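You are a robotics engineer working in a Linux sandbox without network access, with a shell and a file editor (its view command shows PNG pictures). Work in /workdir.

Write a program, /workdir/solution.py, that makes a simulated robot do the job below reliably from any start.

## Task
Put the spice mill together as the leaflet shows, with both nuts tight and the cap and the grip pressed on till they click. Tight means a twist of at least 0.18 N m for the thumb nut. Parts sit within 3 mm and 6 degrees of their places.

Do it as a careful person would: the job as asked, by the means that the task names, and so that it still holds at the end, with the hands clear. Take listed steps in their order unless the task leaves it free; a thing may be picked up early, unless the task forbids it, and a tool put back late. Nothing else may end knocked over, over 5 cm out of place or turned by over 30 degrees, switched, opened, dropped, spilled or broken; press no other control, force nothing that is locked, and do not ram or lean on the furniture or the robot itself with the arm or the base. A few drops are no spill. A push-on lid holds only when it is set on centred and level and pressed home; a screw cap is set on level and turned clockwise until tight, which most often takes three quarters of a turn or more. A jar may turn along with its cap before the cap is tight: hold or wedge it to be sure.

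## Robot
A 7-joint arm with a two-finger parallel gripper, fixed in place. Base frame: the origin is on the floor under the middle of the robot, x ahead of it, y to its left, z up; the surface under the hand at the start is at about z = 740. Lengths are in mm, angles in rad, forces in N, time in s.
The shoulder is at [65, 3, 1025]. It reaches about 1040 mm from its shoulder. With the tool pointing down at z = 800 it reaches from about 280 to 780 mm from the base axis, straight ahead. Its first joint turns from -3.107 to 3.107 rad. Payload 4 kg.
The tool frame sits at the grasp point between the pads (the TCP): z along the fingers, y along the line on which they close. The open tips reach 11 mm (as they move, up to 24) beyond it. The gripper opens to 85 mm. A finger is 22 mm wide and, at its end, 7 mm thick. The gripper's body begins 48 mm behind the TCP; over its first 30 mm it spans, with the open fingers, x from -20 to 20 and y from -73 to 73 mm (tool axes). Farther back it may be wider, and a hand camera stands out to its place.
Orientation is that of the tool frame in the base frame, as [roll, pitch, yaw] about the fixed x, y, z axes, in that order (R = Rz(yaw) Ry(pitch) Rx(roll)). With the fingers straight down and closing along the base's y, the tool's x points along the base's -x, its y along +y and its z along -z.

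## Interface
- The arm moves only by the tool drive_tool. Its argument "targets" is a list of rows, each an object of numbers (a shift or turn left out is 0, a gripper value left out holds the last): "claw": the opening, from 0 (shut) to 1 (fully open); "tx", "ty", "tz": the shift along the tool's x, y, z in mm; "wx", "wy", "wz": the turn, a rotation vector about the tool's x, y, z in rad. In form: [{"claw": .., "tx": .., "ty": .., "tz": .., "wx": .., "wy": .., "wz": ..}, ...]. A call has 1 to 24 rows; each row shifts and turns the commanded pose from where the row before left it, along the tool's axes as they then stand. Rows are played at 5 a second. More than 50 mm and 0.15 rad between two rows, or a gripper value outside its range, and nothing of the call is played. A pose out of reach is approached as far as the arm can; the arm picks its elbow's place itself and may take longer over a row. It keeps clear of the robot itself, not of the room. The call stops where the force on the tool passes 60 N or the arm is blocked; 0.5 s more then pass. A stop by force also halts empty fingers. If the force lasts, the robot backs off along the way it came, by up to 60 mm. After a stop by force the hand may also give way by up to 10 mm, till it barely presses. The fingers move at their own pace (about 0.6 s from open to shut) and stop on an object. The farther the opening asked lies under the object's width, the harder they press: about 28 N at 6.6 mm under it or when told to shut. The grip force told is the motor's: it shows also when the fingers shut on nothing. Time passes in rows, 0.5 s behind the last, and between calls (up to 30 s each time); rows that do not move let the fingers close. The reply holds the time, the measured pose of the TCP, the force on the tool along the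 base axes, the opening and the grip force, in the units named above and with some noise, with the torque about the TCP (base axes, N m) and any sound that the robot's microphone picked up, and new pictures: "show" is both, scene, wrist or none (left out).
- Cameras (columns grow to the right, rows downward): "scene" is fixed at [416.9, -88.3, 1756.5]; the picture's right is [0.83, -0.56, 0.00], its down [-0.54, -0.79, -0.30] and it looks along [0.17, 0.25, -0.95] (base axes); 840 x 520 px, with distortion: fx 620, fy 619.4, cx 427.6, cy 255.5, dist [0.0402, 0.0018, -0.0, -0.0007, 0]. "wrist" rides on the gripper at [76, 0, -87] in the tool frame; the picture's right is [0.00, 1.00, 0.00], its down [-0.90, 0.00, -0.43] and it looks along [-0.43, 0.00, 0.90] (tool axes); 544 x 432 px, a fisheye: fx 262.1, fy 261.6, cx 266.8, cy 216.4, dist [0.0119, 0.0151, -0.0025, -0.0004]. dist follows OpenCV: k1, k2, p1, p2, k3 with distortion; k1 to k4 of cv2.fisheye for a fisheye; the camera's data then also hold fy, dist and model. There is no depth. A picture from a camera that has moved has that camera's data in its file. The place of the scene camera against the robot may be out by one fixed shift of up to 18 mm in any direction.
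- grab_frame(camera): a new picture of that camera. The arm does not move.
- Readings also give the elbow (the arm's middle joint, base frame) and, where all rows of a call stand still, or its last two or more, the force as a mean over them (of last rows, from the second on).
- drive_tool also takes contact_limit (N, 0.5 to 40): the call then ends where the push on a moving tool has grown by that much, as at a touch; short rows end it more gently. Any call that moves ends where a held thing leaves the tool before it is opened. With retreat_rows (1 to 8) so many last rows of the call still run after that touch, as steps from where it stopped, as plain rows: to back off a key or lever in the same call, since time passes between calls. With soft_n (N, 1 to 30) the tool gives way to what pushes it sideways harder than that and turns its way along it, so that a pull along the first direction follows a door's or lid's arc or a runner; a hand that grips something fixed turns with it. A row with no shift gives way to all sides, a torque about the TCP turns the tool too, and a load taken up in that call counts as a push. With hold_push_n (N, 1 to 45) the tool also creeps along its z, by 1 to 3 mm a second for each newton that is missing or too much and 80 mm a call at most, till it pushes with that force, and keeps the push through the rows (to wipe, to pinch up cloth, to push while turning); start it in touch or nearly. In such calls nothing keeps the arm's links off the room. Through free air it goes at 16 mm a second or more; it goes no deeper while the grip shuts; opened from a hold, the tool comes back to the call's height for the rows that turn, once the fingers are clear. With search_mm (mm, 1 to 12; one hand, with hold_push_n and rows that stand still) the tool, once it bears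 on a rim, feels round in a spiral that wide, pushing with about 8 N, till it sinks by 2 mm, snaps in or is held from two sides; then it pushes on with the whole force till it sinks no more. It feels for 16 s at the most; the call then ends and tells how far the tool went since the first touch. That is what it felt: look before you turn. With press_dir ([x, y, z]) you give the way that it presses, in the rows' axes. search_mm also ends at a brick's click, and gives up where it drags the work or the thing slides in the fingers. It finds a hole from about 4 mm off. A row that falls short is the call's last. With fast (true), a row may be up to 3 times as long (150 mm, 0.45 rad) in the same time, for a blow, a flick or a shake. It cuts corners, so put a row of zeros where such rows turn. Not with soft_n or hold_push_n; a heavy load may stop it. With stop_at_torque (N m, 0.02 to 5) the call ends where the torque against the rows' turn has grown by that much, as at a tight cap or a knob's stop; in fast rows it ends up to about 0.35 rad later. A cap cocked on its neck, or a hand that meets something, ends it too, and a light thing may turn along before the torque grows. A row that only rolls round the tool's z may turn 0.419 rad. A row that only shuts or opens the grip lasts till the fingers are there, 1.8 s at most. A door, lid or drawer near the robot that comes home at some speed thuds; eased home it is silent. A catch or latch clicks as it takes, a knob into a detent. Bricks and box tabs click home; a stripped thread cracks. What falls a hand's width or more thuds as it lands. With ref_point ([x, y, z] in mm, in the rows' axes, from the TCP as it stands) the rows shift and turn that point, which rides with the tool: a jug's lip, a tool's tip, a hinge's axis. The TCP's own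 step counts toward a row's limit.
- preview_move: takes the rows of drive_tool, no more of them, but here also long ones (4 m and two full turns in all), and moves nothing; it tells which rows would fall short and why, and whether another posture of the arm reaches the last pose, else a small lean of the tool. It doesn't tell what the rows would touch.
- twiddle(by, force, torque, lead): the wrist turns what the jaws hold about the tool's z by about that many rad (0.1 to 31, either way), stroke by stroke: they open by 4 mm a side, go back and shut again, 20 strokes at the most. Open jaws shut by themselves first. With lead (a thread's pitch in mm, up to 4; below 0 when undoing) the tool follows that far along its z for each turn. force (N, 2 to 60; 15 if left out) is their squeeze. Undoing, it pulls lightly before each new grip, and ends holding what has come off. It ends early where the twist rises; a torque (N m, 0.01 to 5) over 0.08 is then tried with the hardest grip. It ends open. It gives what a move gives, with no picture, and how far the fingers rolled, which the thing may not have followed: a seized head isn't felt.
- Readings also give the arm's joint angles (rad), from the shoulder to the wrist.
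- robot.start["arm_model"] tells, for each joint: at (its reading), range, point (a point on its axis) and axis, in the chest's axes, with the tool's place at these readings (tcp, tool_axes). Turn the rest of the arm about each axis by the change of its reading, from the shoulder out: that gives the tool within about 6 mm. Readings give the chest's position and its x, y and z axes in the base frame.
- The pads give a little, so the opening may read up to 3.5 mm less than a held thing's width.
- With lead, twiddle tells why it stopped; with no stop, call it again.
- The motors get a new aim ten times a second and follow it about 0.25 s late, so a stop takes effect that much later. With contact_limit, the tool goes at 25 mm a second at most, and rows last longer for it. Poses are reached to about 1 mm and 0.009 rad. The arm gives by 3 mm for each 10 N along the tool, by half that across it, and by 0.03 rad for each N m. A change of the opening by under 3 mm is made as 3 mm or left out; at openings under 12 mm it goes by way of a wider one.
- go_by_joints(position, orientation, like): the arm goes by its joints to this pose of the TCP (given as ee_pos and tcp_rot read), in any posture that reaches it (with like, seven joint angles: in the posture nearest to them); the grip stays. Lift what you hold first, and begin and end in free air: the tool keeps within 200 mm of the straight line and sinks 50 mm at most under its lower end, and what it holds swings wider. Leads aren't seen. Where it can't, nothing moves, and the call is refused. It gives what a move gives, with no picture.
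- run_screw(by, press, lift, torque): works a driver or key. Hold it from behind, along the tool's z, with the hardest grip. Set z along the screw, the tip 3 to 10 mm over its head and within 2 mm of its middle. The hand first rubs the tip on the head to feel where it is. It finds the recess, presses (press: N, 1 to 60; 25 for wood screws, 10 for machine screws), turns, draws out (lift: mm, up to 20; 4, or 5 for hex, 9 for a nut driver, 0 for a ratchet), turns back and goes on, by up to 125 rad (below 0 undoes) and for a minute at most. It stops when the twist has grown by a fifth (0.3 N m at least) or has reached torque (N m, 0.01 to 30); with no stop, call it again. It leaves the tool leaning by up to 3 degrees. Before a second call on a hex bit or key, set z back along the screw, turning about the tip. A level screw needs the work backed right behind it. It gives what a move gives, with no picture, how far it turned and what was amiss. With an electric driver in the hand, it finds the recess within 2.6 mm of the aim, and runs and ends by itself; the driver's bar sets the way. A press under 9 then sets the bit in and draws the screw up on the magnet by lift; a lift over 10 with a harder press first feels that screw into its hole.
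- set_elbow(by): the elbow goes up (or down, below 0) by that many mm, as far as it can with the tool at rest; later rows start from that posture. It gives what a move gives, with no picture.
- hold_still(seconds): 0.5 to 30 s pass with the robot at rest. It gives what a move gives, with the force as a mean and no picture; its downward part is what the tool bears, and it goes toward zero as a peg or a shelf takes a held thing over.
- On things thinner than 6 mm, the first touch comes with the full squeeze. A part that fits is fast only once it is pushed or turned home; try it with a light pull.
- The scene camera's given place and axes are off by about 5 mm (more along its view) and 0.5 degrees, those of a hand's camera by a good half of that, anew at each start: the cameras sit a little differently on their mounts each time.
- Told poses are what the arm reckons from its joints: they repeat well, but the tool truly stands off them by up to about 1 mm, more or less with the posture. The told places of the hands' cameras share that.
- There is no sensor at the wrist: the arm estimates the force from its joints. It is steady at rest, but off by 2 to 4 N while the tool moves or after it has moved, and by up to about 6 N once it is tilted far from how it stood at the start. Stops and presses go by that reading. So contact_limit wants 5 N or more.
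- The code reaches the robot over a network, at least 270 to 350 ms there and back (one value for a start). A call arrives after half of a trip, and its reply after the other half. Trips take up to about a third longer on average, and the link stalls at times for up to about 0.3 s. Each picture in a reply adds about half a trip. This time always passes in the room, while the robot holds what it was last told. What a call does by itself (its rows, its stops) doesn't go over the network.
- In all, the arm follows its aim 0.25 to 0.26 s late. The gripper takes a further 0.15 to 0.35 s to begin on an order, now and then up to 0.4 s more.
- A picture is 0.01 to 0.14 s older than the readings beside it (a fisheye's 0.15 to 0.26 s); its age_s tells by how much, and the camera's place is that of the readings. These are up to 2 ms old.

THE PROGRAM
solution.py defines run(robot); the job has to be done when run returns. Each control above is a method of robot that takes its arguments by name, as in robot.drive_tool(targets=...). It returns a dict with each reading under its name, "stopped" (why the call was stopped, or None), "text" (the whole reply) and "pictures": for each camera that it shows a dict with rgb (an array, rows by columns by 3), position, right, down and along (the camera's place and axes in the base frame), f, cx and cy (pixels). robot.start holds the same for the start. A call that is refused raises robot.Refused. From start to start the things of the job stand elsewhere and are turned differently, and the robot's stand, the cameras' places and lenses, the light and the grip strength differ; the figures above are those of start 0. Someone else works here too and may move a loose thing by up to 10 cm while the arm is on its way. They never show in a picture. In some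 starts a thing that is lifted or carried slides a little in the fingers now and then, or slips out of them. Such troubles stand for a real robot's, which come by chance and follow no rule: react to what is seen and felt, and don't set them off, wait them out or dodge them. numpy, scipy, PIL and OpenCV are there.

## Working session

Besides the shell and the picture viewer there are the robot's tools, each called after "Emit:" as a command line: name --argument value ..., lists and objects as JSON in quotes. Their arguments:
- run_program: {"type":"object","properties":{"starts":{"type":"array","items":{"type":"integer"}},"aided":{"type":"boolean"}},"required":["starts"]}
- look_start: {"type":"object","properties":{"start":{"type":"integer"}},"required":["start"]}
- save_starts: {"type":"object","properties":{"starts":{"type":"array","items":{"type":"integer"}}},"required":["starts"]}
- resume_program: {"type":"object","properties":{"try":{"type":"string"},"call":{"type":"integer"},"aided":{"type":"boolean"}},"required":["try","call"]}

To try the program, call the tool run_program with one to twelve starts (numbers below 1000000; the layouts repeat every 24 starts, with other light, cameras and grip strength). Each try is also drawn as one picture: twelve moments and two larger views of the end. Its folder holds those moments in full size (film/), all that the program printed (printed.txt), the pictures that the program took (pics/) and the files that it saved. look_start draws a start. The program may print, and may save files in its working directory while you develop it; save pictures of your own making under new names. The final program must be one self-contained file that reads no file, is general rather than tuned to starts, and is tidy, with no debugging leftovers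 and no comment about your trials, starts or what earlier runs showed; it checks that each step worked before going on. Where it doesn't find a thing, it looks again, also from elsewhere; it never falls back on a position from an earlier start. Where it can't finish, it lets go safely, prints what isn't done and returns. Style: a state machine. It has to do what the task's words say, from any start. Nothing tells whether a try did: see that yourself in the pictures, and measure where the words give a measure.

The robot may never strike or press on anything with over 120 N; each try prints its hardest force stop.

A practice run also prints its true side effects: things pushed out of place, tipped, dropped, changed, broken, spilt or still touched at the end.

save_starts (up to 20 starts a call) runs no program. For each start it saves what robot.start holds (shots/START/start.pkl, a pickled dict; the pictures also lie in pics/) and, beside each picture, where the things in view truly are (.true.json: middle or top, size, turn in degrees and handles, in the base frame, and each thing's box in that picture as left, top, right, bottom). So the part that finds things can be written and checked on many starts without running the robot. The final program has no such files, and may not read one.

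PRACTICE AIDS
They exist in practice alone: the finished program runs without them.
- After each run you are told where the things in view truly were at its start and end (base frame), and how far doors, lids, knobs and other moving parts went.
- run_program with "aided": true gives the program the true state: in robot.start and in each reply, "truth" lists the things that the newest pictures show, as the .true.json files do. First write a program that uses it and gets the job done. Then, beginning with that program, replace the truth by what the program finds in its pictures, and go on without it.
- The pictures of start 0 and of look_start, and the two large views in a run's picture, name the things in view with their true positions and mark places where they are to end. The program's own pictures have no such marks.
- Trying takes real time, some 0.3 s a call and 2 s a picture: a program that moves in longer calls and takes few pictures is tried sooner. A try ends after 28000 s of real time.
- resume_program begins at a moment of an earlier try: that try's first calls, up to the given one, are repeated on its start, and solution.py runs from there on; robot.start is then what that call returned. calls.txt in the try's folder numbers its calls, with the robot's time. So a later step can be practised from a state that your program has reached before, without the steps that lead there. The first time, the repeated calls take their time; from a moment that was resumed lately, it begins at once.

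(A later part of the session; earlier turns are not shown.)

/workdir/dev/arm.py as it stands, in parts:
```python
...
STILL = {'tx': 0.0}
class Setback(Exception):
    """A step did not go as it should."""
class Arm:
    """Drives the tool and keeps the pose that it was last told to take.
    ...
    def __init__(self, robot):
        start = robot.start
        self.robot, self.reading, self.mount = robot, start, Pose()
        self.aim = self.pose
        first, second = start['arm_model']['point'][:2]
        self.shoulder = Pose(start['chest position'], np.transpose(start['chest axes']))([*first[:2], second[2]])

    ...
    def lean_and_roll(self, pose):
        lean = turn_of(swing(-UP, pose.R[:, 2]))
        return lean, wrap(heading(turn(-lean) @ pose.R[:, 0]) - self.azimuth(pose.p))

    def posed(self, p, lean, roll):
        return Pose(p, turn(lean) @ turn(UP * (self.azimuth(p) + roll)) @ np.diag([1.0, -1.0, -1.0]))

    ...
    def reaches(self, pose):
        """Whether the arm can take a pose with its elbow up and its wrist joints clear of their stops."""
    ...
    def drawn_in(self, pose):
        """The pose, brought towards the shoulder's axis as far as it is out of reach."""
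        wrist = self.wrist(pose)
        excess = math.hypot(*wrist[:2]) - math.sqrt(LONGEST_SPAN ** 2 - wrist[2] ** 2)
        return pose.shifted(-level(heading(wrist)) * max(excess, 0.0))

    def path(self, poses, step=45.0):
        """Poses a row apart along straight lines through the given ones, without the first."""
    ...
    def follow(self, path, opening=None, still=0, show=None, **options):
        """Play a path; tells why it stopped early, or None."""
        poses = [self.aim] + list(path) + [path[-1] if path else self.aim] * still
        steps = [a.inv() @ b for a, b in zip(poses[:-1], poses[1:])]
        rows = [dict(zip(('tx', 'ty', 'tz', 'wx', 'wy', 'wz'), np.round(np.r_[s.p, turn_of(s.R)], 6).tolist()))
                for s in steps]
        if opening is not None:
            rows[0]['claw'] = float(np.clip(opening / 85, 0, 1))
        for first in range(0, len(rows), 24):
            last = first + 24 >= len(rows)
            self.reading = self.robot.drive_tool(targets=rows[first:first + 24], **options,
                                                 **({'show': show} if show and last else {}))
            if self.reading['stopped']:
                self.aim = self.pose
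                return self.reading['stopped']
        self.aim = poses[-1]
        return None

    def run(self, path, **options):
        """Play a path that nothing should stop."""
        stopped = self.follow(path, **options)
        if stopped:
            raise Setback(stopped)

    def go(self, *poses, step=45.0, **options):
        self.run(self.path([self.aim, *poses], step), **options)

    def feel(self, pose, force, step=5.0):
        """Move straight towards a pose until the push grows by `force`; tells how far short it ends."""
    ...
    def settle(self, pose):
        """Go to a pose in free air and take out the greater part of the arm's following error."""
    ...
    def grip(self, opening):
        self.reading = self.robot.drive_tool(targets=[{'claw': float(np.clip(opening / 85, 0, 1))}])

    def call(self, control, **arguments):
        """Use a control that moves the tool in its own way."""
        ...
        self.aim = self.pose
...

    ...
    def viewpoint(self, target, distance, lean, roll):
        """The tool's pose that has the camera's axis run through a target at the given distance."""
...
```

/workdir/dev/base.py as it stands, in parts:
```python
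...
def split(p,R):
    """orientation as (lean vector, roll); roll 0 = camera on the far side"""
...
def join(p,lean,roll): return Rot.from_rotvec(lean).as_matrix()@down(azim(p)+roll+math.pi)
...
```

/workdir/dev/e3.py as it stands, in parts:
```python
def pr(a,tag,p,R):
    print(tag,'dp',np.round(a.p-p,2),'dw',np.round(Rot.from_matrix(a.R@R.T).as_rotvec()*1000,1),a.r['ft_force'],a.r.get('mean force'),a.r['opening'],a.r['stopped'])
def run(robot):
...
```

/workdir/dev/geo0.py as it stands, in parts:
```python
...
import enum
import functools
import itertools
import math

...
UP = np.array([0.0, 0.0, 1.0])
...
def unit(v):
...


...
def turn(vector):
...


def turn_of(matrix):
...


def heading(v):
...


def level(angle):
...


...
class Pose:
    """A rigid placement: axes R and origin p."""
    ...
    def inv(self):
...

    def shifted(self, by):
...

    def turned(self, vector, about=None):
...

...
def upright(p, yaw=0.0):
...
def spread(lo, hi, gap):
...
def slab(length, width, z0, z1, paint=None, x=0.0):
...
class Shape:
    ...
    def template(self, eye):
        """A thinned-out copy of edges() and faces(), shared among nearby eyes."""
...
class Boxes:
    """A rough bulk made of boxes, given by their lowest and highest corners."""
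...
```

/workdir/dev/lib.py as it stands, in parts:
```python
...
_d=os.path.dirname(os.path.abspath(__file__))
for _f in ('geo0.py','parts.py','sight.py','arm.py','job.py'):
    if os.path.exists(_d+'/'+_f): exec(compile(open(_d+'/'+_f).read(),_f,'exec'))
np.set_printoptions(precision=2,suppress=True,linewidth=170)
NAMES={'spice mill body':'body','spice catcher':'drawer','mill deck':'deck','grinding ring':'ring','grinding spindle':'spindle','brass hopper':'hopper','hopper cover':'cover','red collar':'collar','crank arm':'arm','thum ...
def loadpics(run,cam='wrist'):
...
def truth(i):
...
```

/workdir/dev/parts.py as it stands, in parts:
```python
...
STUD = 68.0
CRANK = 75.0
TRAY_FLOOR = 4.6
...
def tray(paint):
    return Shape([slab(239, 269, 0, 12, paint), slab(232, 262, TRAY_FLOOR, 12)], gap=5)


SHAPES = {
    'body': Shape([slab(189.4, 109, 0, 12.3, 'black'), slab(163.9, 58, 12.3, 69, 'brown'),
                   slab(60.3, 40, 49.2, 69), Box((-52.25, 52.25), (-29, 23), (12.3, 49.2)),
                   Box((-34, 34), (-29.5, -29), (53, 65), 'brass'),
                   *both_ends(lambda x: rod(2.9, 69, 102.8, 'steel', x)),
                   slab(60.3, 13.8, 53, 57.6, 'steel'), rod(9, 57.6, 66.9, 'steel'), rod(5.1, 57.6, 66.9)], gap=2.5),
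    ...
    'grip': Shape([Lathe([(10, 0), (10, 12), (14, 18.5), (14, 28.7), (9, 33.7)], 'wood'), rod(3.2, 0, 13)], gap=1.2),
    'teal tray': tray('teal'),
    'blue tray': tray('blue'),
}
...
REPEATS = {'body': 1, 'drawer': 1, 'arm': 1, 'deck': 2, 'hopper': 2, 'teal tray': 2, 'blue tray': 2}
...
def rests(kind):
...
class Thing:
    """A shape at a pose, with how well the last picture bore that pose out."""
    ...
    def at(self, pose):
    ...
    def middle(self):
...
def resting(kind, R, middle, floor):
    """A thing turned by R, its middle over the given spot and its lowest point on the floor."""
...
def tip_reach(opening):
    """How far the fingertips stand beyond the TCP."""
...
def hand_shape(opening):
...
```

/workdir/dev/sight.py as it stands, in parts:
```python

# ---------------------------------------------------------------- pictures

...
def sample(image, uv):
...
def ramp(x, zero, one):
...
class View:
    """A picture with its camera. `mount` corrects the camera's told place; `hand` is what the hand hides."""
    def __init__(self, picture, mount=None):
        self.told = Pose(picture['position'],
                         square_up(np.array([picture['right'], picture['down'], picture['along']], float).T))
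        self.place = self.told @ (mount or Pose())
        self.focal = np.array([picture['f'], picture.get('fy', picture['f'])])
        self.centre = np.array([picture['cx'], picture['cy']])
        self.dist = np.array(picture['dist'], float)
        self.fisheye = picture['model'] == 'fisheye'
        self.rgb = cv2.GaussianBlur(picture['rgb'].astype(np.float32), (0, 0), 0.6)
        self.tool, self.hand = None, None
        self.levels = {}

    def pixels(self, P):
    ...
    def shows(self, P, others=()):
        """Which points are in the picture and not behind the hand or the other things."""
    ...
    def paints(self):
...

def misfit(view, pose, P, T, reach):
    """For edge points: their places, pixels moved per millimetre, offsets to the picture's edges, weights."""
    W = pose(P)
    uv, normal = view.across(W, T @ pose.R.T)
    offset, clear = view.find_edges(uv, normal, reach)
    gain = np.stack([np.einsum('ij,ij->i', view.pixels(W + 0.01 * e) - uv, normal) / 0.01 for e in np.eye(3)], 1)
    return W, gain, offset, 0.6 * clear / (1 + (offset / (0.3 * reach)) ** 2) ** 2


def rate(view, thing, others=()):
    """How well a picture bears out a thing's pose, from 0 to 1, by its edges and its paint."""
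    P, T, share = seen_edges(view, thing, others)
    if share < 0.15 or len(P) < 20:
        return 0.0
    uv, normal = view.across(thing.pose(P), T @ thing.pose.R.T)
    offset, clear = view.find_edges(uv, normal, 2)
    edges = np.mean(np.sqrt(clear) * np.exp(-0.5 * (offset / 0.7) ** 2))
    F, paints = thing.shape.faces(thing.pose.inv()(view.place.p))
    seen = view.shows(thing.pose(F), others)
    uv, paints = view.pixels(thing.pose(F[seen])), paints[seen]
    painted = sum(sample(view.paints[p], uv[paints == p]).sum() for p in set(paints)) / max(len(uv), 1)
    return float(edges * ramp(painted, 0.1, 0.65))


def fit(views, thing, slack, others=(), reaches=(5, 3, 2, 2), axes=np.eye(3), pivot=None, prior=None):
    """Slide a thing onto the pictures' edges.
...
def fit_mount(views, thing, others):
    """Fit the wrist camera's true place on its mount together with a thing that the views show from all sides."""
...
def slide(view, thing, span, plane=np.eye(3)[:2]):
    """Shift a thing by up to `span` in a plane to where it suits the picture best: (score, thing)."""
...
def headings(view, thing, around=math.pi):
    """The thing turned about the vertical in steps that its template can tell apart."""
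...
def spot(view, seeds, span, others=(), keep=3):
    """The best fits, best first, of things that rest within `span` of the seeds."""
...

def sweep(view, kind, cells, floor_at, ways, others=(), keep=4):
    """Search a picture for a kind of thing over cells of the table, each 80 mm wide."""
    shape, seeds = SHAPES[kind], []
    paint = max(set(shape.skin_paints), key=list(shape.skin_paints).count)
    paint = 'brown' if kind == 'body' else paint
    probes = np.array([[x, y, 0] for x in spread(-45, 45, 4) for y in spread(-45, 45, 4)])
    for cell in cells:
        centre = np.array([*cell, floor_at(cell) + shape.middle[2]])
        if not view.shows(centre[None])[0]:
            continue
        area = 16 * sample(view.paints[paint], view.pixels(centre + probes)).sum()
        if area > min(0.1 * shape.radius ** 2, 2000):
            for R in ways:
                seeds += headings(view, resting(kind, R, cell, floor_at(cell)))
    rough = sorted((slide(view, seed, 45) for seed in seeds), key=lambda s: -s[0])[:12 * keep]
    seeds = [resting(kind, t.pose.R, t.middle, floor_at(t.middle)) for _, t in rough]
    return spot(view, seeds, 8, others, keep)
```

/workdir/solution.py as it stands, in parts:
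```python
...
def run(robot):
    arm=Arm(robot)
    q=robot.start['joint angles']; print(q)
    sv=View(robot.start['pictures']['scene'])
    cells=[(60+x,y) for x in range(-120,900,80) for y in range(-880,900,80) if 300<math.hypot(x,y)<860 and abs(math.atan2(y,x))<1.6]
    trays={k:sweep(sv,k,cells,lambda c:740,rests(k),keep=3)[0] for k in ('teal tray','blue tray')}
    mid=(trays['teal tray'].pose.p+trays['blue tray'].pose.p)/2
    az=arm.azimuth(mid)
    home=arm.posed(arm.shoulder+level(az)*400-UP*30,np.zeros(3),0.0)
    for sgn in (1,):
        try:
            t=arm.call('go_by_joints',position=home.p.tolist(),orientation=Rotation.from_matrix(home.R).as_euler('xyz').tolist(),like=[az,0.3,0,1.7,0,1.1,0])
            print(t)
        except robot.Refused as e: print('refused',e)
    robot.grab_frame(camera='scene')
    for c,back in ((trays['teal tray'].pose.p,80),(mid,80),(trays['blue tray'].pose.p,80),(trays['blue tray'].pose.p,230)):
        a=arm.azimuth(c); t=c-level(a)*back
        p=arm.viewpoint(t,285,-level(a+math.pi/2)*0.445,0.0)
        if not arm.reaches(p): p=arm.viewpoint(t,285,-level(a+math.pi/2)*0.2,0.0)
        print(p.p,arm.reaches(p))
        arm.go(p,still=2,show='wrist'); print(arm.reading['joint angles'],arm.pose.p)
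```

View /workdir/dev/m1.png

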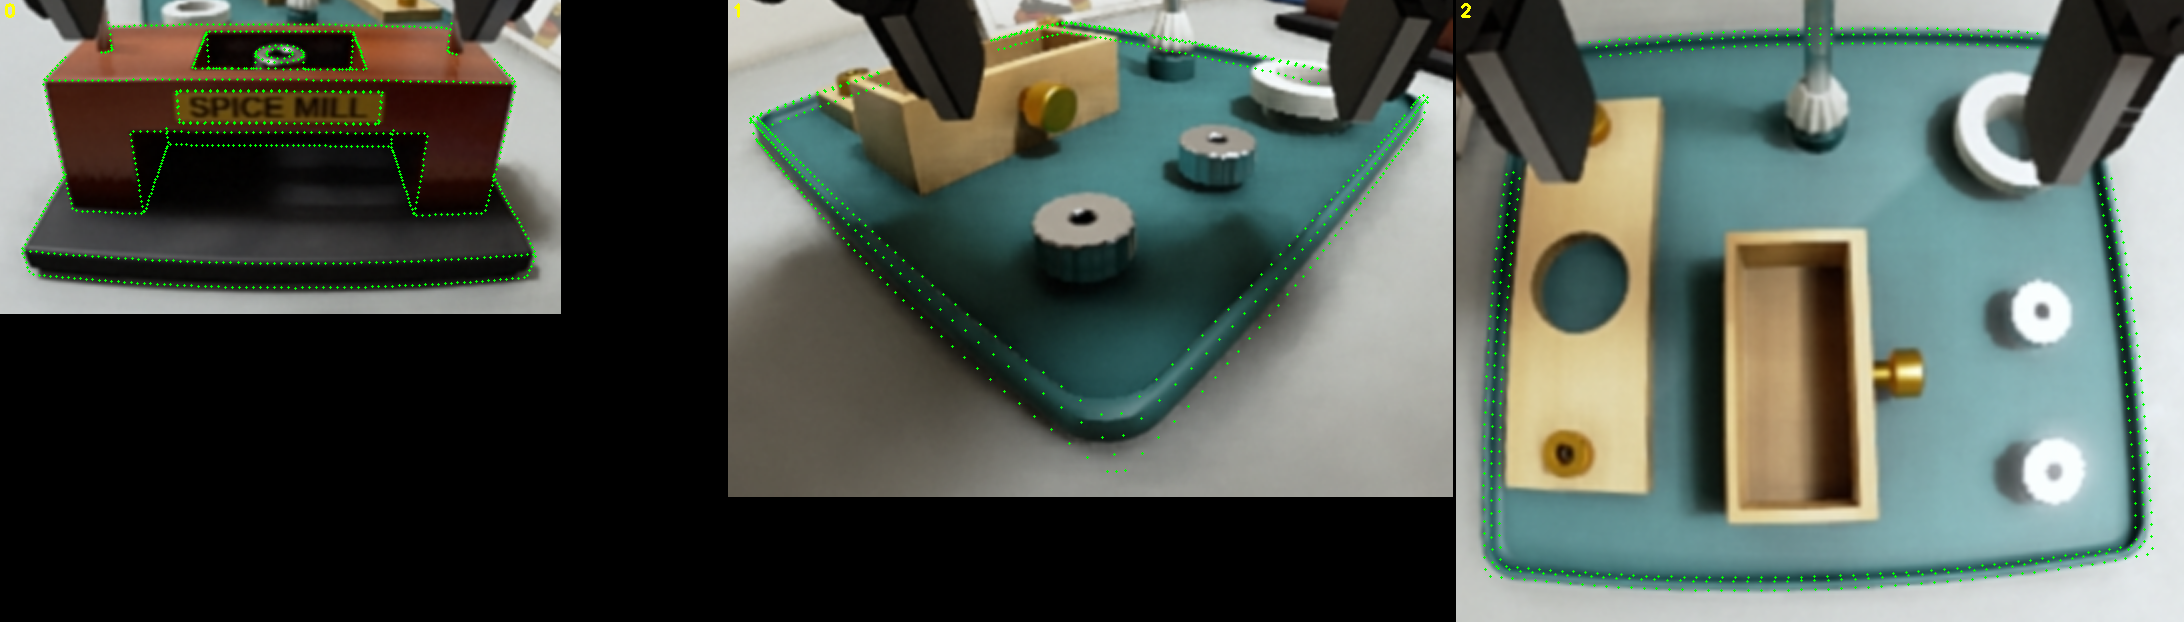

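```bash
cd /workdir/dev; python - <<'E'
s=open('parts.py').read()
s=s.replace("slab(239, 269, 0, 12, paint), slab(232, 262, TRAY_FLOOR, 12)","slab(238.5, 268.5, 0, 12, paint), slab(230, 260, TRAY_FLOOR, 12)")
open('parts.py','w').write(s)
s=open('sight.py').read()
s=s.replace("""    painted = sum(sample(view.paints[p], uv[paints == p]).sum() for p in set(paints)) / max(len(uv), 1)
    return float(edges * ramp(painted, 0.1, 0.65))
""","""    likeness = [sample(view.paints[p], uv[paints == p]) for p in set(paints)]
    overall = sum(a.sum() for a in likeness) / max(len(uv), 1)
    worst = min([a.mean() for a in likeness if len(a) >= 4], default=1.0)
    return float(edges * ramp(overall, 0.1, 0.65) * ramp(worst, -0.2, 0.25))
""")
s=s[:s.index("\n\ndef sweep(")]
open('sight.py','w').write(s)
E
cat > bench.py <<'E'


# ---------------------------------------------------------------- the table

class Bench:
    """What is known to stand on the table: the trays, the loose parts, and the mill from its body up."""

    def __init__(self):
        self.table = 740.0
        self.trays, self.loose, self.mill = {}, [], []

    def things(self, but=None):
        return [t for t in self.loose + self.mill if t is not but]

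    def points(self, but=None):
        rims = [t.pose(t.shape.edge_points) for t in self.trays.values()]
        return np.vstack(rims + [t.points for t in self.things(but)])

    @property
    def frame(self):
        """Midway between the trays, with x pointing away from the robot."""
        a, b = (t.pose.p for t in self.trays.values())
        ahead = np.cross(a - b, UP)
        return upright([*(a + b)[:2] / 2, self.table], heading(ahead * (ahead @ a)))

    def floor_at(self, P):
        P = np.asarray(P, float)[..., :2]
        on_tray = [np.all(abs((P - t.pose.p[:2]) @ t.pose.R[:2, :2]) < t.shape.hi[:2], axis=-1)
                   for t in self.trays.values()]
        return self.table + TRAY_FLOOR * np.any(on_tray, axis=0)

    def covers(self, P):
        """Whether points lie over the part of the table that is worked on, in front of the leaflet."""
        if len(self.trays) < 2:
            return (P[..., 0] > 0) & (np.linalg.norm(P[..., :2], axis=-1) > 350)
        x, y, _ = np.moveaxis(self.frame.inv()(P), -1, 0)
        return (x > -420) & (x < 150) & (abs(y) < 620)

    def grid(self, centre, radius, size):
        steps = spread(-radius, radius, size)
        P = np.array([[centre[0] + x, centre[1] + y, 0] for x in steps for y in steps if math.hypot(x, y) < radius])
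        P[:, 2] = self.floor_at(P)
        return P[self.covers(P)]

    def room(self, bulk, pose, points):
        """How far a bulk at a pose stays from the points, the table and the leaflet, up to 20 mm."""
        corners = pose(bulk.corners)
        x, _, z = self.frame.inv()(corners).T
        return min(bulk.gap(pose.inv()(points)), (corners[:, 2] - self.floor_at(corners)).min(),
                   (160 + 0.6 * z - x).min())

    def search(self, view, kind, ways, centre, radius):
        """The best fit in a picture of a kind of thing that rests near a centre and is not known yet, or None."""
        shape, others = SHAPES[kind], self.things()
        size = 80 if np.ptp([shape.lo, shape.hi], axis=0)[:2].max() > 90 else 40
        paint = 'brown' if kind == 'body' else collections.Counter(shape.skin_paints).most_common(1)[0][0]
        probes = np.array([[x, y, shape.middle[2]] for x in spread(-0.6, 0.6, 0.05) * size
                           for y in spread(-0.6, 0.6, 0.05) * size])
        cells = self.grid(centre, radius, size)
        seeds = []
        for cell in cells[view.shows(cells)]:
            area = (1.2 * size) ** 2 * sample(view.paints[paint], view.pixels(cell + probes)).mean()
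            if area > min(0.1 * shape.radius ** 2, 0.3 * size ** 2):
                seeds += [t for R in ways for t in headings(view, resting(kind, R, cell, cell[2]))]
        rough = (t for _, t in sorted((slide(view, t, 0.6 * size) for t in seeds), key=lambda s: -s[0]))
        rough = (t for t in rough if self.covers(t.middle) and share_shown(view, t, others) > 0.4)
        seeds = [resting(kind, t.pose.R, t.middle, self.floor_at(t.middle)) for t in itertools.islice(rough, 40)]
        fits = spot(view, seeds, 8, others, keep=4)
        for thing in fits:
            thing.match *= ramp(share_shown(view, thing, others), 0.3, 0.7)
        return max(fits, key=lambda t: t.match, default=None)


# ---------------------------------------------------------------- grasps

# Where the pads meet a part: the point midway between them, the width there, half the height that they may
# touch, the direction in which they close (None: any across its axis) and how far out of level that may be.
Hold = collections.namedtuple('Hold', 'point width band across banks', defaults=(None, (0.0,)))
X, Y = np.eye(3)[:2]
BANKS = (0.0, -0.1, 0.1, -0.2, 0.2, -0.3, 0.3)
LEANS = (0.0, *(s * a for a in (0.08, 0.15, 0.22, 0.3, 0.4, 0.55, 0.7, 0.85, 1.0) for s in (-1, 1)))
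HOLDS = {
    'body': [Hold((0, 0, 54), 58, 14, Y)],
    'drawer': [Hold((0, -41.5, 19.8), 17.5, 10, X)],
    'deck': [Hold((0, 0, 6), 58.2, 6, Y), *(Hold((0, y, 6), 11.3, 6, Y, BANKS) for y in (-23.4, 23.4))],
    'ring': [Hold((0, 0, 15), 54, 5)],
    'spindle': [Hold((0, 0, 66), 9.8, 12)],
    'hopper': [Hold((0, 0, 35), 57.9, 9)],
    'nut': [Hold((0, 0, 9.5), 25.3, 5)],
    'cover': [Hold((0, 0, 4), 58, 4)],
    'collar': [Hold((0, 0, 4.85), 23.8, 4.85)],
    'arm': [Hold((0, 0, 4.85), 21.8, 4.85, Y), Hold((36, 0, 4.45), 11.5, 4.45, Y, BANKS)],
    'cap': [Hold((0, 0, 6.5), 17.9, 6.5)],
    'grip': [Hold((0, 0, 23.6), 28, 9)],
}
TIP_ROOM = 1.4

# A grasp: the tool's pose, the part's pose in the tool once the fingers have closed, and the hold.
Grasp = collections.namedtuple('Grasp', 'tool held hold')
Plan = collections.namedtuple('Plan', 'grasp opening goal')


def backed_off(tool, by):
    return tool.shifted(-by * tool.R[:, 2])


def alike(kind, pose):
    """The poses in which a part looks the same as in this one."""
    repeats = REPEATS.get(kind, 24)
    return [pose @ upright((0, 0, 0), 2 * math.pi * k / repeats) for k in range(repeats)]


def grasps(part, hold, floor):
    """The ways to close the fingers on a part's hold with their tips above the floor and the part's own foot."""
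    point, axis, tip = part.pose(hold.point), part.pose.R[:, 2], tip_reach(hold.width)
    if hold.across is not None:
        closings = [side * part.pose.R @ hold.across for side in (-1, 1)]
    elif abs(axis[2]) > 0.8:
        closings = [pose.R[:, 1] for pose in alike(part.kind, part.pose)[::1]] if part.kind not in REPEATS else [
            part.pose.R @ level(a) for a in np.arange(24) * math.pi / 12]
    else:
        closings = [side * unit(np.cross(UP, axis)) for side in (-1, 1)]
    corners = np.array([[x, y, tip] for x in (-11, 11) for y in (-hold.width / 2 - 3, hold.width / 2 + 3)])
    band = point + np.outer(spread(-hold.band, hold.band, 0.5), axis)
    for y, lean, bank in itertools.product([y for y in closings if abs(y[2]) < 0.4], LEANS, hold.banks):
        z = turn(y * lean) @ unit(y * y[2] - UP)
        square = Pose(point + z * (hold.band - TIP_ROOM - tip), np.array([np.cross(y, z), y, z]).T)
        if z @ axis < -0.3:
            sunk = TIP_ROOM - hold.band - ((square(corners) - point) @ axis).min() - 3 * (axis[2] < 0.8)
            square = square.shifted(axis * max(sunk, 0))
        tool = square.turned(square.R[:, 0] * bank, point)
        rise = UP * max(floor + TIP_ROOM - tool(corners)[:, 2].min(), 0)
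        square, tool = square.shifted(rise), tool.shifted(rise)
        x, _, depth = square.inv()(band).T
        if np.count_nonzero((abs(x) < 10) & (depth < tip - 0.7)) >= 6:
            yield Grasp(tool, square.inv() @ part.pose, hold), abs(lean) + 1.5 * abs(bank)


def plan_move(arm, bench, part, goals, steepest, holds):
    """The handiest grasp by which a part can be set at one of the goals, with the tool leaning `steepest` at most."""
    others = bench.points(but=part)
    everything = np.vstack([others, part.points])
    present_roll = arm.lean_and_roll(arm.aim)[1]

    def fits(tool):
        return all(arm.reaches(pose) for pose in (tool, backed_off(tool, 55), tool.shifted(UP * 20)))

    def crowding(room):
        return 0.03 * max(12 - room, 0) if room > 0.8 else math.inf

    def room_for(tool, opening, points):
        hand = hand_shape(round(opening))
        return min(hand.gap(tool.inv()(points)), bench.room(hand, tool, points[:0]) * 8)

    def best_goal(grasp, opening):
        options = []
        for goal in goals:
            tool = goal @ grasp.held.inv()
            lean, roll = arm.lean_and_roll(tool)
            if np.linalg.norm(lean) <= steepest and abs(tool.R[2, 1]) < 0.06 and fits(tool):
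                room = min(room_for(tool, o, others) for o in (grasp.hold.width, opening))
                options.append((crowding(room) + 0.12 * abs(roll) + 0.3 * np.linalg.norm(lean), goal))
        return min(options, key=lambda o: o[0], default=(math.inf, None))

    queue = []
    for hold in holds:
        for grasp, awkwardness in grasps(part, hold, bench.floor_at(part.pose(hold.point))):
            roll = arm.lean_and_roll(grasp.tool)[1]
            queue.append((awkwardness + 0.1 * abs(roll) + 0.02 * abs(roll - present_roll), len(queue), grasp, None))
    heapq.heapify(queue)
    while queue:
        cost, index, grasp, opening = heapq.heappop(queue)
        if opening:
            price, goal = best_goal(grasp, opening)
            if price < math.inf:
                return Plan(grasp, opening, goal)
        elif fits(grasp.tool):
            closed = room_for(grasp.tool, grasp.hold.width, others)
            price, opening = min((crowding(min(closed, room_for(grasp.tool, o, everything))) + extra, o)
                                 for o, extra in ((grasp.hold.width + 18, 0), (grasp.hold.width + 9, 0.05)))
            if price < math.inf:
                heapq.heappush(queue, (cost + price, index, grasp, opening))
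    return None
E
python - <<'E'
s=open('bench.py').read()
s=s.replace("""        closings = [pose.R[:, 1] for pose in alike(part.kind, part.pose)[::1]] if part.kind not in REPEATS else [
            part.pose.R @ level(a) for a in np.arange(24) * math.pi / 12]
""","""        closings = [part.pose.R @ level(a) for a in np.arange(24) * math.pi / 12]
""")
open('bench.py','w').write(s)
s=open('geo0.py').read()
s=s.replace("import functools\n","import functools\nimport heapq\n")
open('geo0.py','w').write(s)
s=open('sight.py').read()
s=s.replace('''def misfit(view''','''def share_shown(view, thing, others):
    """How much of a thing the hand, the other things and the picture's frame leave in view."""
    faces = thing.shape.template(thing.pose.inv()(view.place.p))[2]
    return view.shows(thing.pose(faces), others).mean() if len(faces) else 0.0


def misfit(view''')
open('sight.py','w').write(s)
s=open('lib.py').read()
s=s.replace("'arm.py','job.py'","'arm.py','bench.py','job.py'")
open('lib.py','w').write(s)
E
cat > job.py <<'E'


# ---------------------------------------------------------------- the job

# A step of the leaflet: the part, its seat on the body, the length of its straight way in, the part that
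# guides it, and the point of that part which it meets first.
Step = collections.namedtuple('Step', 'name kind seat way_in guide mouth')
SPINDLE_FOOT = 57.6
STEPS = [
    Step('body', 'body', None, 0, None, None),
    Step('spice catcher', 'drawer', (0, -3.85, 12.3), 51, 'body', (0, -29, 30)),
    Step('deck', 'deck', (0, 0, 69), 34, 'body', (0, 0, 103)),
    Step('grinding ring', 'ring', (0, 0, 71), 10, 'deck', (0, 0, 12)),
    Step('spindle', 'spindle', (0, 0, SPINDLE_FOOT), 34, 'body', (0, 0, 67)),
    Step('hopper', 'hopper', (0, 0, 91), 87, 'spindle', (0, 0, 112)),
    Step('first thumb nut', 'nut', (-STUD, 0, 94.7), 9, 'body', (-STUD, 0, 103)),
    Step('second thumb nut', 'nut', (STUD, 0, 94.7), 9, 'body', (STUD, 0, 103)),
    Step('hopper cover', 'cover', (0, 0, 135), 43, 'spindle', (0, 0, 112)),
    Step('red collar', 'collar', (0, 0, 145), 33, 'spindle', (0, 0, 112)),
    Step('crank arm', 'arm', (0, 0, 154.7), 23, 'spindle', (0, 0, 112)),
    Step('spindle cap', 'cap', (0, 0, 164.4), 14, 'spindle', (0, 0, 112)),
    Step('crank grip', 'grip', (CRANK, 0, 164.4), 13, 'arm', (CRANK, 0, 19)),
]
SEARCH_ORDER = ['body', 'deck', 'hopper', 'drawer', 'ring', 'cover', 'arm', 'spindle', 'grip', 'nut', 'collar', 'cap']
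STEEPEST = {'body': 0.0, 'nut': 0.0, 'cap': 0.31, 'grip': 0.31, 'spindle': 0.9}
SURE = 0.38
MOST_SETBACKS = 8


class State(enum.Enum):
    ORIENT = enum.auto()
    SURVEY = enum.auto()
    CALIBRATE = enum.auto()
    LOCATE = enum.auto()
    PICK = enum.auto()
    SET_DOWN = enum.auto()
    AIM = enum.auto()
    INSERT = enum.auto()
    FASTEN = enum.auto()
    CHECK = enum.auto()
    RECOVER = enum.auto()
    FINISH = enum.auto()
    DONE = enum.auto()


class Job:
    """The state machine. Each state is the method of the same name, which returns the next state."""

    def __init__(self, robot):
        self.robot, self.arm, self.bench = robot, Arm(robot), Bench()
        self.state, self.setbacks = State.ORIENT, collections.Counter()
        self.calibrated = False
        self.last_seen = None
        self.part, self.plan, self.held, self.staging = None, None, None, False
        self.seat = None

    def run(self):
        while self.state is not State.DONE:
            trace(self)
            try:
                self.state = getattr(self, self.state.name.lower())()
            except (Setback, self.robot.Refused) as setback:
                print(f'{self.step.name}: {setback}')
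                trace('SETBACK', setback)
                self.setbacks[self.step] += 1
                self.state = State.RECOVER

    # ------------------------------------------------------------ what is known

    @property
    def step(self):
        return STEPS[min(len(self.bench.mill), len(STEPS) - 1)]

    @property
    def body(self):
        return self.bench.mill[0].pose

    @property
    def way(self):
        """The direction in which the step's part goes in."""
        return self.body.R[:, 1] if self.step.kind == 'drawer' else -UP

    def missing(self):
        wanted = collections.Counter(step.kind for step in STEPS)
        wanted.subtract(t.kind for t in self.bench.things())
        return [kind for kind in SEARCH_ORDER for _ in range(wanted[kind])]

    def load(self, tool=None):
        return Thing(self.step.kind, (tool or self.arm.pose) @ self.held)

    def holding(self):
        return self.held is not None and self.arm.reading['opening'] > self.plan.grasp.hold.width - 7

    # ------------------------------------------------------------ moving about

    def crossing(self, start, goal):
        """The lowest path from one pose up, across and down to another that keeps the hand and its load clear."""
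        arm, bench = self.arm, self.bench
        points = bench.points()
        bulks = [(hand_shape(85 if self.held is None else arm.opening), Pose())]
        if self.held is not None:
            shape = SHAPES[self.step.kind]
            bulks.append((Boxes(shape.lo, shape.hi), self.held))
        for z in max(start.p[2], goal.p[2]) + np.r_[0, 15, 30:260:30]:
            a, b = (pose.shifted(UP * (z - pose.p[2])) for pose in (start, goal))
            if all(bench.room(bulk, arm.drawn_in(pose) @ place, points) > 11
                   for pose in arm.path([a, b], 20) for bulk, place in bulks):
                break
        corners = [start] + [a, b] * bool(z > start.p[2] + 1 or z > goal.p[2] + 1) + [goal]
        return [arm.drawn_in(pose) for pose in arm.path(corners, 45 if self.held is None else 30)]

    def travel(self, *goals, **options):
        starts = (self.arm.aim,) + goals
        self.arm.run([pose for a, b in zip(starts, goals) for pose in self.crossing(a, b)], **options)

    def look_from(self, pose, opening=None):
        self.travel(pose, opening=opening, still=2, show='wrist')
        return self.arm.view()

    def overview(self, spot_):
        """A picture from well above a spot of the table."""
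        arm = self.arm
        out = level(arm.azimuth(spot_))
        target = np.array([*spot_[:2], self.bench.table]) - 70 * out
        points = self.bench.points()
        poses = [arm.viewpoint(target, distance, np.cross(out, UP) * lean, 0.0)
                 for distance in (285, 320, 360) for lean in (0.44, 0.2, 0.0, 0.6)]
        clear = [p for p in poses if arm.reaches(p) and self.bench.room(hand_shape(85), p, points) > 19]
        return self.look_from((clear or [arm.drawn_in(poses[-2])])[0], 85)

    def release(self, back=45):
        arm = self.arm
        arm.grip(self.plan.opening)
        self.held = None
        arm.go(backed_off(arm.aim, back), step=15, still=2, show='wrist')

    # ------------------------------------------------------------ states

    def orient(self):
        """Find the trays in the scene camera's picture and take an elbow-up posture between them."""
        arm, bench = self.arm, self.bench
        picture = self.robot.start['pictures']['scene']
        for aside in (0.0, -0.9, 0.9, 0.0):
            view, blank = View(picture), Bench()
            for kind in ('teal tray', 'blue tray'):
                tray_ = blank.search(view, kind, rests(kind), arm.shoulder, 880)
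                if tray_ and tray_.match > max(0.15, bench.trays[kind].match if kind in bench.trays else 0):
                    bench.trays[kind] = tray_
            found = len(bench.trays) == 2
            azimuth = arm.azimuth(bench.frame.p) if found else aside
            home = arm.posed(arm.shoulder + 400 * level(azimuth) - 20 * UP, np.zeros(3), 0.0)
            arm.call('go_by_joints', position=home.p.tolist(), like=[azimuth, 0.3, 0.0, 1.7, 0.0, 1.1, 0.0],
                     orientation=Rotation.from_matrix(home.R).as_euler('xyz').tolist())
            trace('trays', [(t.pose.p, t.match) for t in bench.trays.values()])
            if found:
                return State.SURVEY
            picture = self.robot.grab_frame(camera='scene')['pictures']['scene']
        raise Setback('the trays are not in sight')

    def survey(self):
        """Look over the table until every part that is still loose has been seen."""
        bench = self.bench
        teal, blue = bench.trays['teal tray'], bench.trays['blue tray']
        further = list(bench.frame([[x, y, 0] for x in (-250, -20) for y in (-480, -240, 0, 240, 480)]))
        if self.calibrated:
            further.sort(key=lambda p: np.linalg.norm(p - self.last_seen))
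            rounds = [[p] for p in [self.last_seen] + further]
        else:
            further.sort(key=lambda p: np.linalg.norm(p - blue.pose.p))
            rounds = [[teal.pose.p, bench.frame.p, blue.pose.p]] + [[p] for p in further[1:]]
        self.views = []
        for number, spots in enumerate(rounds):
            views = [self.overview(p) for p in spots]
            self.views += views
            if len(views) > 1:
                for tray_, view in ((teal, views[0]), (blue, views[2])):
                    bench.trays[tray_.kind] = bench.search(view, tray_.kind, rests(tray_.kind), tray_.middle, 80) or tray_
            for kind in self.missing():
                ways = rests(kind) if self.calibrated else rests(kind)[:2 if kind == 'grip' else 1]
                fits = [bench.search(view, kind, ways, view.place.p, 280) for view in views]
                best = max(filter(None, fits), key=lambda t: t.match, default=None)
                trace('search', kind, best and (best.middle, best.match, best.pose.tilt))
                if best and best.match > SURE:
                    bench.loose.append(best)
            wanted = [kind for kind in self.missing() if kind == self.step.kind or number < 3]
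            if not wanted:
                return State.LOCATE if self.calibrated else State.CALIBRATE
        raise Setback('it is nowhere in sight')

    def calibrate(self):
        """Look at the body from all sides, to tell its front from its back and to place the camera on its mount."""
        arm, bench = self.arm, self.bench
        body = next(t for t in bench.loose if t.kind == 'body')
        others, points = bench.things(but=body), bench.points()
        target = body.pose((0, 0, 55))
        out = level(arm.azimuth(target))
        side = np.cross(UP, out)
        views = []
        for roll, toward in ((-2.2, -0.3 * out), (-1.2, 0.3 * side), (0.0, 0.45 * out), (1.2, -0.3 * side),
                             (2.2, 0.15 * out)):
            poses = [arm.viewpoint(target, distance, np.cross(toward + extra * out, UP), roll)
                     for distance in (195, 220, 250) for extra in (0, 0.15, 0.3, 0.5)]
            clear = [p for p in poses if arm.reaches(p) and bench.room(hand_shape(85), p, points) > 19]
            if clear:
                views.append(self.look_from(clear[0]))
        flipped = body.at(body.pose.turned(UP * math.pi))
        fits = [fit_mount(views, t, others) for t in (body, flipped)]
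        trace('mount', len(views), [(m.p, turn_of(m.R) * 1000, t.pose.p, math.degrees(t.pose.yaw), t.match) for m, t in fits])
        arm.mount, found = max(fits, key=lambda f: f[1].match)
        if found.match < SURE:
            bench.loose.remove(body)
            raise Setback('it is not where it was seen')
        bench.table = found.pose.p[2]
        for view in self.views:
            view.place = view.told @ arm.mount

        def refit(thing, floor):
            thing = resting(thing.kind, thing.pose.R, thing.middle, floor)
            view = min(self.views, key=lambda v: np.linalg.norm(v.place.p - thing.middle))
            better = spot(view, [thing], 8, keep=1)[0]
            return better if better.match > 0.25 else thing

        bench.trays = {kind: refit(t, bench.table) for kind, t in bench.trays.items()}
        bench.loose = [found] + [refit(t, bench.floor_at(t.middle)) for t in others]
        trace('bench', [(t.kind, t.middle, round(t.match, 2)) for t in [*bench.trays.values(), *bench.loose]])
        self.calibrated = True
        return State.LOCATE

    def workplaces(self, body):
        """Free places for the body within easy reach, its front towards the robot; the best first."""
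        arm, bench = self.arm, self.bench
        footprint = Boxes([(-95, -55, 0), (-60, -135, 0)], [(95, 55, 200), (60, -55, 200)])
        rims = Bench.points(bench)[:0]
        rims = np.vstack([t.pose(t.shape.edge_points) for t in bench.trays.values()])
        parts = np.vstack([t.points for t in bench.things(but=body)])
        places = []
        for x, y, askew in itertools.product(range(-280, -60, 15), range(-120, 121, 15), (0, -0.3, 0.3)):
            p = bench.frame((x, y, 0))
            radius = np.linalg.norm((p - arm.shoulder)[:2])
            places.append((abs(radius - 500) + 0.3 * abs(y) + 150 * abs(askew),
                           upright(p, arm.azimuth(p) - math.pi / 2 + askew)))
        free = (pose for _, pose in sorted(places, key=lambda place: place[0])
                if footprint.gap(pose.inv()(rims)) > 15 and footprint.gap(pose.inv()(parts), 40) > 35)
        return list(itertools.islice(free, 1))

    def staging_spots(self, part):
        """A few free spots near a part where it can be put down and taken up again."""
        bench = self.bench
        points = bench.points(but=part)[:, :2]
        spots = []
        for p in sorted(bench.grid(part.middle, 450, 25), key=lambda p: np.linalg.norm(p - part.middle)):
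            x, y, _ = bench.frame.inv()(p)
            if (420 < np.linalg.norm((p - self.arm.shoulder)[:2]) < 620 and x > -310 and abs(y) < 400
                    and all(np.linalg.norm(p - q) > 90 for q in spots)
                    and np.linalg.norm(points - p[:2], axis=1).min() > part.shape.radius + 35):
                spots.append(p)
        return spots[:4]

    def choose_plan(self, part):
        """Plan to take a part straight to its seat, else to stand it up nearer, else to lay it down more handily."""
        arm, bench, kind = self.arm, self.bench, part.kind
        if kind == 'body':
            return plan_move(arm, bench, part, self.workplaces(part), 0.6, HOLDS[kind]), True
        seats = alike(kind, self.body @ upright(self.step.seat))
        plan = plan_move(arm, bench, part, seats, STEEPEST.get(kind, 0.6) + 0.02, HOLDS[kind][:1 if kind == 'arm' else None])
        if plan:
            return plan, False
        spots = self.staging_spots(part)
        standing, lying = [], []
        for p in spots:
            standing.append([resting(kind, turn(UP * a), p, p[2]).pose for a in np.arange(24) * math.pi / 12 + part.pose.yaw])
            R = part.pose.R if part.pose.tilt < 2.4 else turn([0, math.pi / 2, 0])
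            turns = [turn(UP * (arm.azimuth(p) + a - heading(R[:, 2]))) @ R for a in (-2.0, 2.0)]
            lying.append([pose for R in turns for pose in alike(kind, resting(kind, R, p, p[2]).pose)])
        for goals in standing * (kind != 'spindle') + lying * (part.pose.tilt > 0.6):
            plan = plan_move(arm, bench, part, goals, 0.75, HOLDS[kind])
            if plan:
                return plan, True
        return None, False

    def locate(self):
        """Plan a grasp of the next part and look at the part from just above that grasp."""
        bench = self.bench
        part = next((t for t in bench.loose if t.kind == self.step.kind), None)
        if part is None:
            return State.SURVEY
        self.last_seen = part.middle
        for _ in range(3):
            self.plan, self.staging = self.choose_plan(part)
            if self.plan is None:
                bench.loose.remove(part)
                raise Setback('there is no way to take it')
            view = self.look_from(backed_off(self.plan.grasp.tool, 55), 85)
            bench.loose.remove(part)
            seeds = [part] + headings(view, part, 0.3)
            found = spot(view, seeds, 12, bench.things())[0]
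            if part.pose.tilt > 0.6:
                found = fit([view], found, (20, 20, 0.8, 0.1, 0.1, 0.5), bench.things())
            trace('close', found.middle, found.middle - part.middle, math.degrees(found.pose.yaw), math.degrees(found.pose.tilt), found.match)
            if found.match < SURE:
                print(f'{self.step.name}: it is not where it was, looking for it')
                self.setbacks[self.step] += 0.5
                return State.SURVEY
            bench.loose.insert(0, found)
            if np.linalg.norm(found.middle - part.middle) < 6:
                self.part = found
                return State.PICK
            part = found
        raise Setback('it does not stay in one place')

    def pick(self):
        arm, bench, part = self.arm, self.bench, self.part
        self.plan, self.staging = self.choose_plan(part)
        if self.plan is None:
            raise Setback('there is no way to take it')
        grasp, opening, _ = self.plan
        trace('grasp', grasp.tool.p, arm.lean_and_roll(grasp.tool), opening, self.staging, arm.lean_and_roll(self.plan.goal @ grasp.held.inv()))
        self.travel(backed_off(grasp.tool, 45), opening=opening, still=1)
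        short = arm.feel(grasp.tool, 9)
        if short > 2:
            raise Setback('something is in the way of the fingers')
        error = grasp.tool.R.T @ (grasp.tool.p - arm.pose.p) * (1, 0, 1)
        bench.loose.remove(part)
        arm.grip(0)
        trace('closed', short, error, arm.reading['opening'], arm.reading['grip_force'], arm.reading['ft_force'])
        if not -5 < arm.reading['opening'] - grasp.hold.width < 2.5:
            raise Setback('the fingers did not close on it')
        self.held = grasp.held.shifted(error)
        arm.go(arm.drawn_in(arm.aim.shifted(UP * (38 if part.kind == 'spindle' else 28))), step=10)
        return State.SET_DOWN if self.staging else State.AIM

    def see_load(self, view):
        """Measure how the part sits in the fingers."""
        expected = self.load(view.tool)
        pinch = expected.pose(self.plan.grasp.hold.point)
        slack = (2.0, 0.5, 0.7, 0.01, 0.03, 0.01)
        found = fit([view], expected, slack, axes=view.tool.R, pivot=pinch)
        if found.match < 0.5:
            plane = view.tool.R.T[[0, 2]]
            seeds = [slide(view, expected.at(expected.pose.turned(view.tool.R[:, 1] * a, pinch)), 14, plane)[1]
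                     for a in (-0.3, -0.15, 0, 0.15, 0.3)]
            slack = (3.0, 0.5, 3.0, 0.01, 0.1, 0.01)
            found = max([found] + [fit([view], t, slack, axes=view.tool.R, pivot=pinch) for t in seeds],
                        key=lambda t: t.match)
        trace('load', view.tool.R.T @ (found.middle - expected.middle), view.tool.R.T @ turn_of(found.pose.R @ expected.pose.R.T), found.match)
        if found.match > 0.2:
            self.held = view.tool.inv() @ found.pose

    def see_mill(self, view):
        """Measure where the body stands, and move the parts on it along."""
        bench = self.bench
        body, others = bench.mill[0], bench.mill[1:] + ([] if self.held is None else [self.load(view.tool)])
        found = fit([view], body, (3, 3, 0.2, 0.001, 0.001, 0.03), others)
        trace('mill', found.pose.p, found.pose.p - body.pose.p, math.degrees(found.pose.yaw - body.pose.yaw), found.match)
        if found.match < 0.25:
            raise Setback('the body is not where it stood')
        shift = found.pose @ body.pose.inv()
        bench.mill = [t.at(shift @ t.pose) for t in bench.mill]

    def set_down(self):
        """Put the part on the table: the body where the work is done, any other part to take it up anew."""
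        arm, bench, kind = self.arm, self.bench, self.step.kind
        goal = self.plan.goal
        self.see_load(self.look_from(goal.shifted(UP * 25) @ self.held.inv()))
        tool = goal @ self.held.inv()
        arm.go(tool.shifted(UP * 10), step=10, still=1)
        short = arm.feel(tool.shifted(-UP * 6), 6 if kind != 'body' else 12, 1.2)
        trace('down', short, arm.reading['ft_force'])
        placed = self.load()
        placed = resting(kind, goal.R, placed.middle, bench.floor_at(placed.middle))
        self.release()
        if kind != 'body':
            bench.loose.insert(0, placed)
            return State.LOCATE
        found = spot(arm.view(), [placed], 10, bench.things())[0]
        trace('body', found.pose.p, found.pose.p - placed.pose.p, found.match)
        if found.match < SURE:
            raise Setback('it is not where it was put')
        bench.mill.append(found)
        return State.LOCATE

    def aim(self):
        """Bring the part beside its seat and measure both in one picture."""
        arm, bench, step = self.arm, self.bench, self.step
        seat = self.body.inv() @ self.plan.goal
        front = -self.body.R[:, 1]
        aside = UP * 2 if step.kind == 'drawer' else front * 50
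        hover = self.plan.goal.shifted(aside - self.way * (step.way_in + 12)) @ self.held.inv()
        gap = (arm.aim.p - self.body.p) * (1, 1, 0)
        distance = 135 + SHAPES[step.kind].radius
        gate = Pose([*(self.body.p + unit(gap) * distance)[:2], arm.aim.p[2]], hover.R)
        self.travel(*[gate] * bool(np.linalg.norm(gap) > distance + 30 and arm.reaches(gate)), hover, still=2, show='wrist')
        view = arm.view()
        self.see_load(view)
        self.see_mill(view)
        self.seat = self.body @ seat
        if step.guide != 'body':
            index = next(k for k, t in enumerate(bench.mill) if t.kind == step.guide)
            guide = bench.mill[index]
            slack = (0.4, 0.4, 0.3, 0.015, 0.015, 0.2) if step.guide == 'spindle' else (1, 1, 0.3, 0.005, 0.005, 0.05)
            found = fit([view], guide, slack, bench.things(but=guide) + [self.load(view.tool)], pivot=guide.pose.p)
            offset = (found.pose(step.mouth) - self.seat.p) * (1, 1, 0)
            trace('guide', self.body.inv()(found.pose(step.mouth)), math.degrees(found.pose.yaw - self.body.yaw), found.match)
            if found.match > 0.25:
                bench.mill[index] = found
                self.seat = self.seat.shifted(offset)
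        return State.INSERT

    def insert(self):
        arm, step, way = self.arm, self.step, self.way
        lift = UP * 1.2 if step.kind == 'drawer' else 0
        tool = self.seat.shifted(lift) @ self.held.inv()
        arm.go(tool.shifted(-way * (step.way_in + 12)), step=20)
        arm.settle(tool.shifted(-way * (step.way_in + 3)))
        trace('entry', arm.pose.p - arm.aim.p, arm.reading['ft_force'])
        for attempt in range(4):
            short = arm.feel(tool.shifted(way * 5), 7, 2.0) - 5
            trace('in', short, self.body.inv()(self.load().pose.p), arm.reading['ft_force'], arm.reading['stopped'])
            if short < 2 or step.kind in ('nut', 'cap', 'grip'):
                return State.FASTEN
            text = arm.call('drive_tool', targets=[STILL] * 3, hold_push_n=8, search_mm=3, press_dir=(arm.aim.R.T @ way).tolist())
            trace('search', text, self.body.inv()(self.load().pose.p))
            tool = arm.aim.shifted(way * ((tool.p - arm.aim.p) @ way))
        raise Setback('it does not go in')

    def fasten(self):
        arm, step = self.arm, self.step
        if step.kind == 'nut':
            for _ in range(4):
                text = arm.call('twiddle', by=31, force=15, torque=0.3, lead=1.0)
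                trace('twiddle', text, self.body.inv()(self.load().pose.p))
                if arm.reading['stopped']:
                    break
        if step.kind in ('cap', 'grip'):
            arm.feel(arm.aim.shifted(-UP * 25), 35, 1.5)
            trace('press', arm.reading['text'], self.body.inv()(self.load().pose.p))
        self.part = self.load()
        self.release()
        return State.CHECK

    def check(self):
        bench, step = self.bench, self.step
        view = self.arm.view()
        self.see_mill(view)
        found = fit([view], Thing(step.kind, self.seat), (1.5, 1.5, 2, 0.04, 0.04, 0.05), bench.mill)
        trace('check', self.body.inv()(found.pose.p), math.degrees(found.pose.tilt), math.degrees(found.pose.yaw - self.body.yaw), found.match)
        bench.mill.append(found)
        return State.LOCATE if len(bench.mill) < len(STEPS) else State.FINISH

    def recover(self):
        self.arm.follow([], still=2, show='both')
        return State.DONE

    def finish(self):
        self.overview(self.body.p)
        return State.DONE


def run(robot):
    Job(robot).run()
E
cat > devtail.py <<'E'


import pickle, base64, time as _time, copyreg
np.set_printoptions(precision=2, suppress=True, linewidth=200)
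_LOG = []; _N = [0]; _JOB = [None]
def _fmt(a):
    if isinstance(a, (float, np.floating)): return '%.2f' % a
    if isinstance(a, (list, tuple)): return '(' + ', '.join(_fmt(x) for x in a) + ')'
    if isinstance(a, str): return ' | '.join(l for l in a.split('\n') if not l.startswith(('chest', 'elbow', 'joints allow', 'tcp_rot', 'time_s')))
    return str(a)
def _enc(o):
    if isinstance(o, Thing): return ('T', o.kind, o.pose.p, o.pose.R, o.match)
    if isinstance(o, Pose): return ('P', o.p, o.R)
    if isinstance(o, State): return ('S', o.name)
    if isinstance(o, Step): return ('St', STEPS.index(o))
    if isinstance(o, (Plan, Grasp, Hold)): return ('N', type(o).__name__, [_enc(x) for x in o])
    if isinstance(o, list): return ('L', [_enc(x) for x in o if not isinstance(x, View)])
    if isinstance(o, collections.Counter): return ('C', [(_enc(k), v) for k, v in o.items()])
    if isinstance(o, dict): return ('D', {k: _enc(v) for k, v in o.items()})
    return ('V', o)
def _dec(e):
    t = e[0]
    if t == 'T': return Thing(e[1], Pose(e[2], e[3]), e[4])
    if t == 'P': return Pose(e[1], e[2])
    if t == 'S': return State[e[1]]
    if t == 'St': return STEPS[e[1]]
    if t == 'N': return globals()[e[1]](*[_dec(x) for x in e[2]])
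    if t == 'L': return [_dec(x) for x in e[1]]
    if t == 'C': return collections.Counter({_dec(k): v for k, v in e[1]})
    if t == 'D': return {k: _dec(v) for k, v in e[1].items()}
    return e[1]
_STATES = {}
def trace(*a):
    if isinstance(a[0], Job):
        j = _JOB[0] = a[0]
        _STATES[_N[0], j.state.name] = _enc(dict(job={k: v for k, v in vars(j).items() if k not in ('robot', 'arm', 'bench')}, bench=vars(j.bench),
                                   arm={k: v for k, v in vars(j.arm).items() if k not in ('robot', 'reading')}))
        a = ('== %s %s t=%.0f cpu=%.0f' % (j.state.name, j.step.name, j.arm.reading['time_s'], _time.process_time()),)
    with open('trace.txt', 'a') as f: f.write('[%d] ' % _N[0] + ' '.join(_fmt(x) for x in a) + '\n')
class _Spy:
    def __init__(s, r): s.r = r; s.start = r.start; s.Refused = r.Refused; s.shots = {}; s.truth = {}
    def __getattr__(s, name):
        def f(**k):
            if AIDED and name == 'drive_tool' and 0: k.setdefault('show', 'wrist')
            _N[0] += 1
            r = getattr(s.r, name)(**k)
            if 'wrist' in r.get('pictures', {}): s.shots[_N[0]] = (r['ee_pos'], r['tcp_rot'], r['opening'], r['pictures']['wrist']['position'])
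            if 'truth' in r and r.get('pictures'): s.truth[_N[0]] = r['truth']
            if r.get('stopped') and 'as much as was asked' not in r['stopped']: trace('stopped:', name, r['stopped'])
            if 'sound' in r['text'] or 'click' in r['text'] or 'thud' in r['text']: trace('sound:', [l for l in r['text'].split('\n') if 'sound' in l or 'click' in l or 'thud' in l])
            return r
        return f
AIDED = False
def run(robot):
    spy = _Spy(robot)
    try:
        if RESUME:
            n, e = pickle.loads(base64.b64decode(RESUME)); st = _dec(e); _N[0] = n
            spy.start = dict(robot.start); spy.start['arm_model'] = {'point': [[60, 0, 0], [60, 0, 0]]}
            job = Job(spy); vars(job).update(st['job']); vars(job.bench).update(st['bench']); vars(job.arm).update(st['arm'])
        else:
            job = Job(spy)
        job.run()
    finally:
        pickle.dump((_STATES, spy.shots, spy.truth), open('states.pkl', 'wb'))
E
cat > mk.py <<'E'
import sys,pickle,base64,glob,re
src=''.join(open(f).read() for f in ('geo0.py','parts.py','sight.py','arm.py','bench.py','job.py'))
if sys.argv[1:2]==['final']:
    src=''.join(l for l in src.splitlines(True) if not l.lstrip().startswith('trace('))
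else:
    res=''
    if len(sys.argv)>2:
        S=pickle.load(open(glob.glob('../runs/%s*/states.pkl'%sys.argv[1])[0],'rb'))[0]
        keys=[k for k in S if k[0]==int(sys.argv[2]) and (len(sys.argv)<4 or k[1]==sys.argv[3])]; print(keys)
        res=base64.b64encode(pickle.dumps((keys[0][0],S[keys[0]]))).decode()
    src+='\nRESUME=%r\n'%res+open('devtail.py').read()
open('../solution.py','w').write(src)
E
python mk.py; python -c "import sys; sys.path.insert(0,'..'); import solution"
```

```text
(no output)
```

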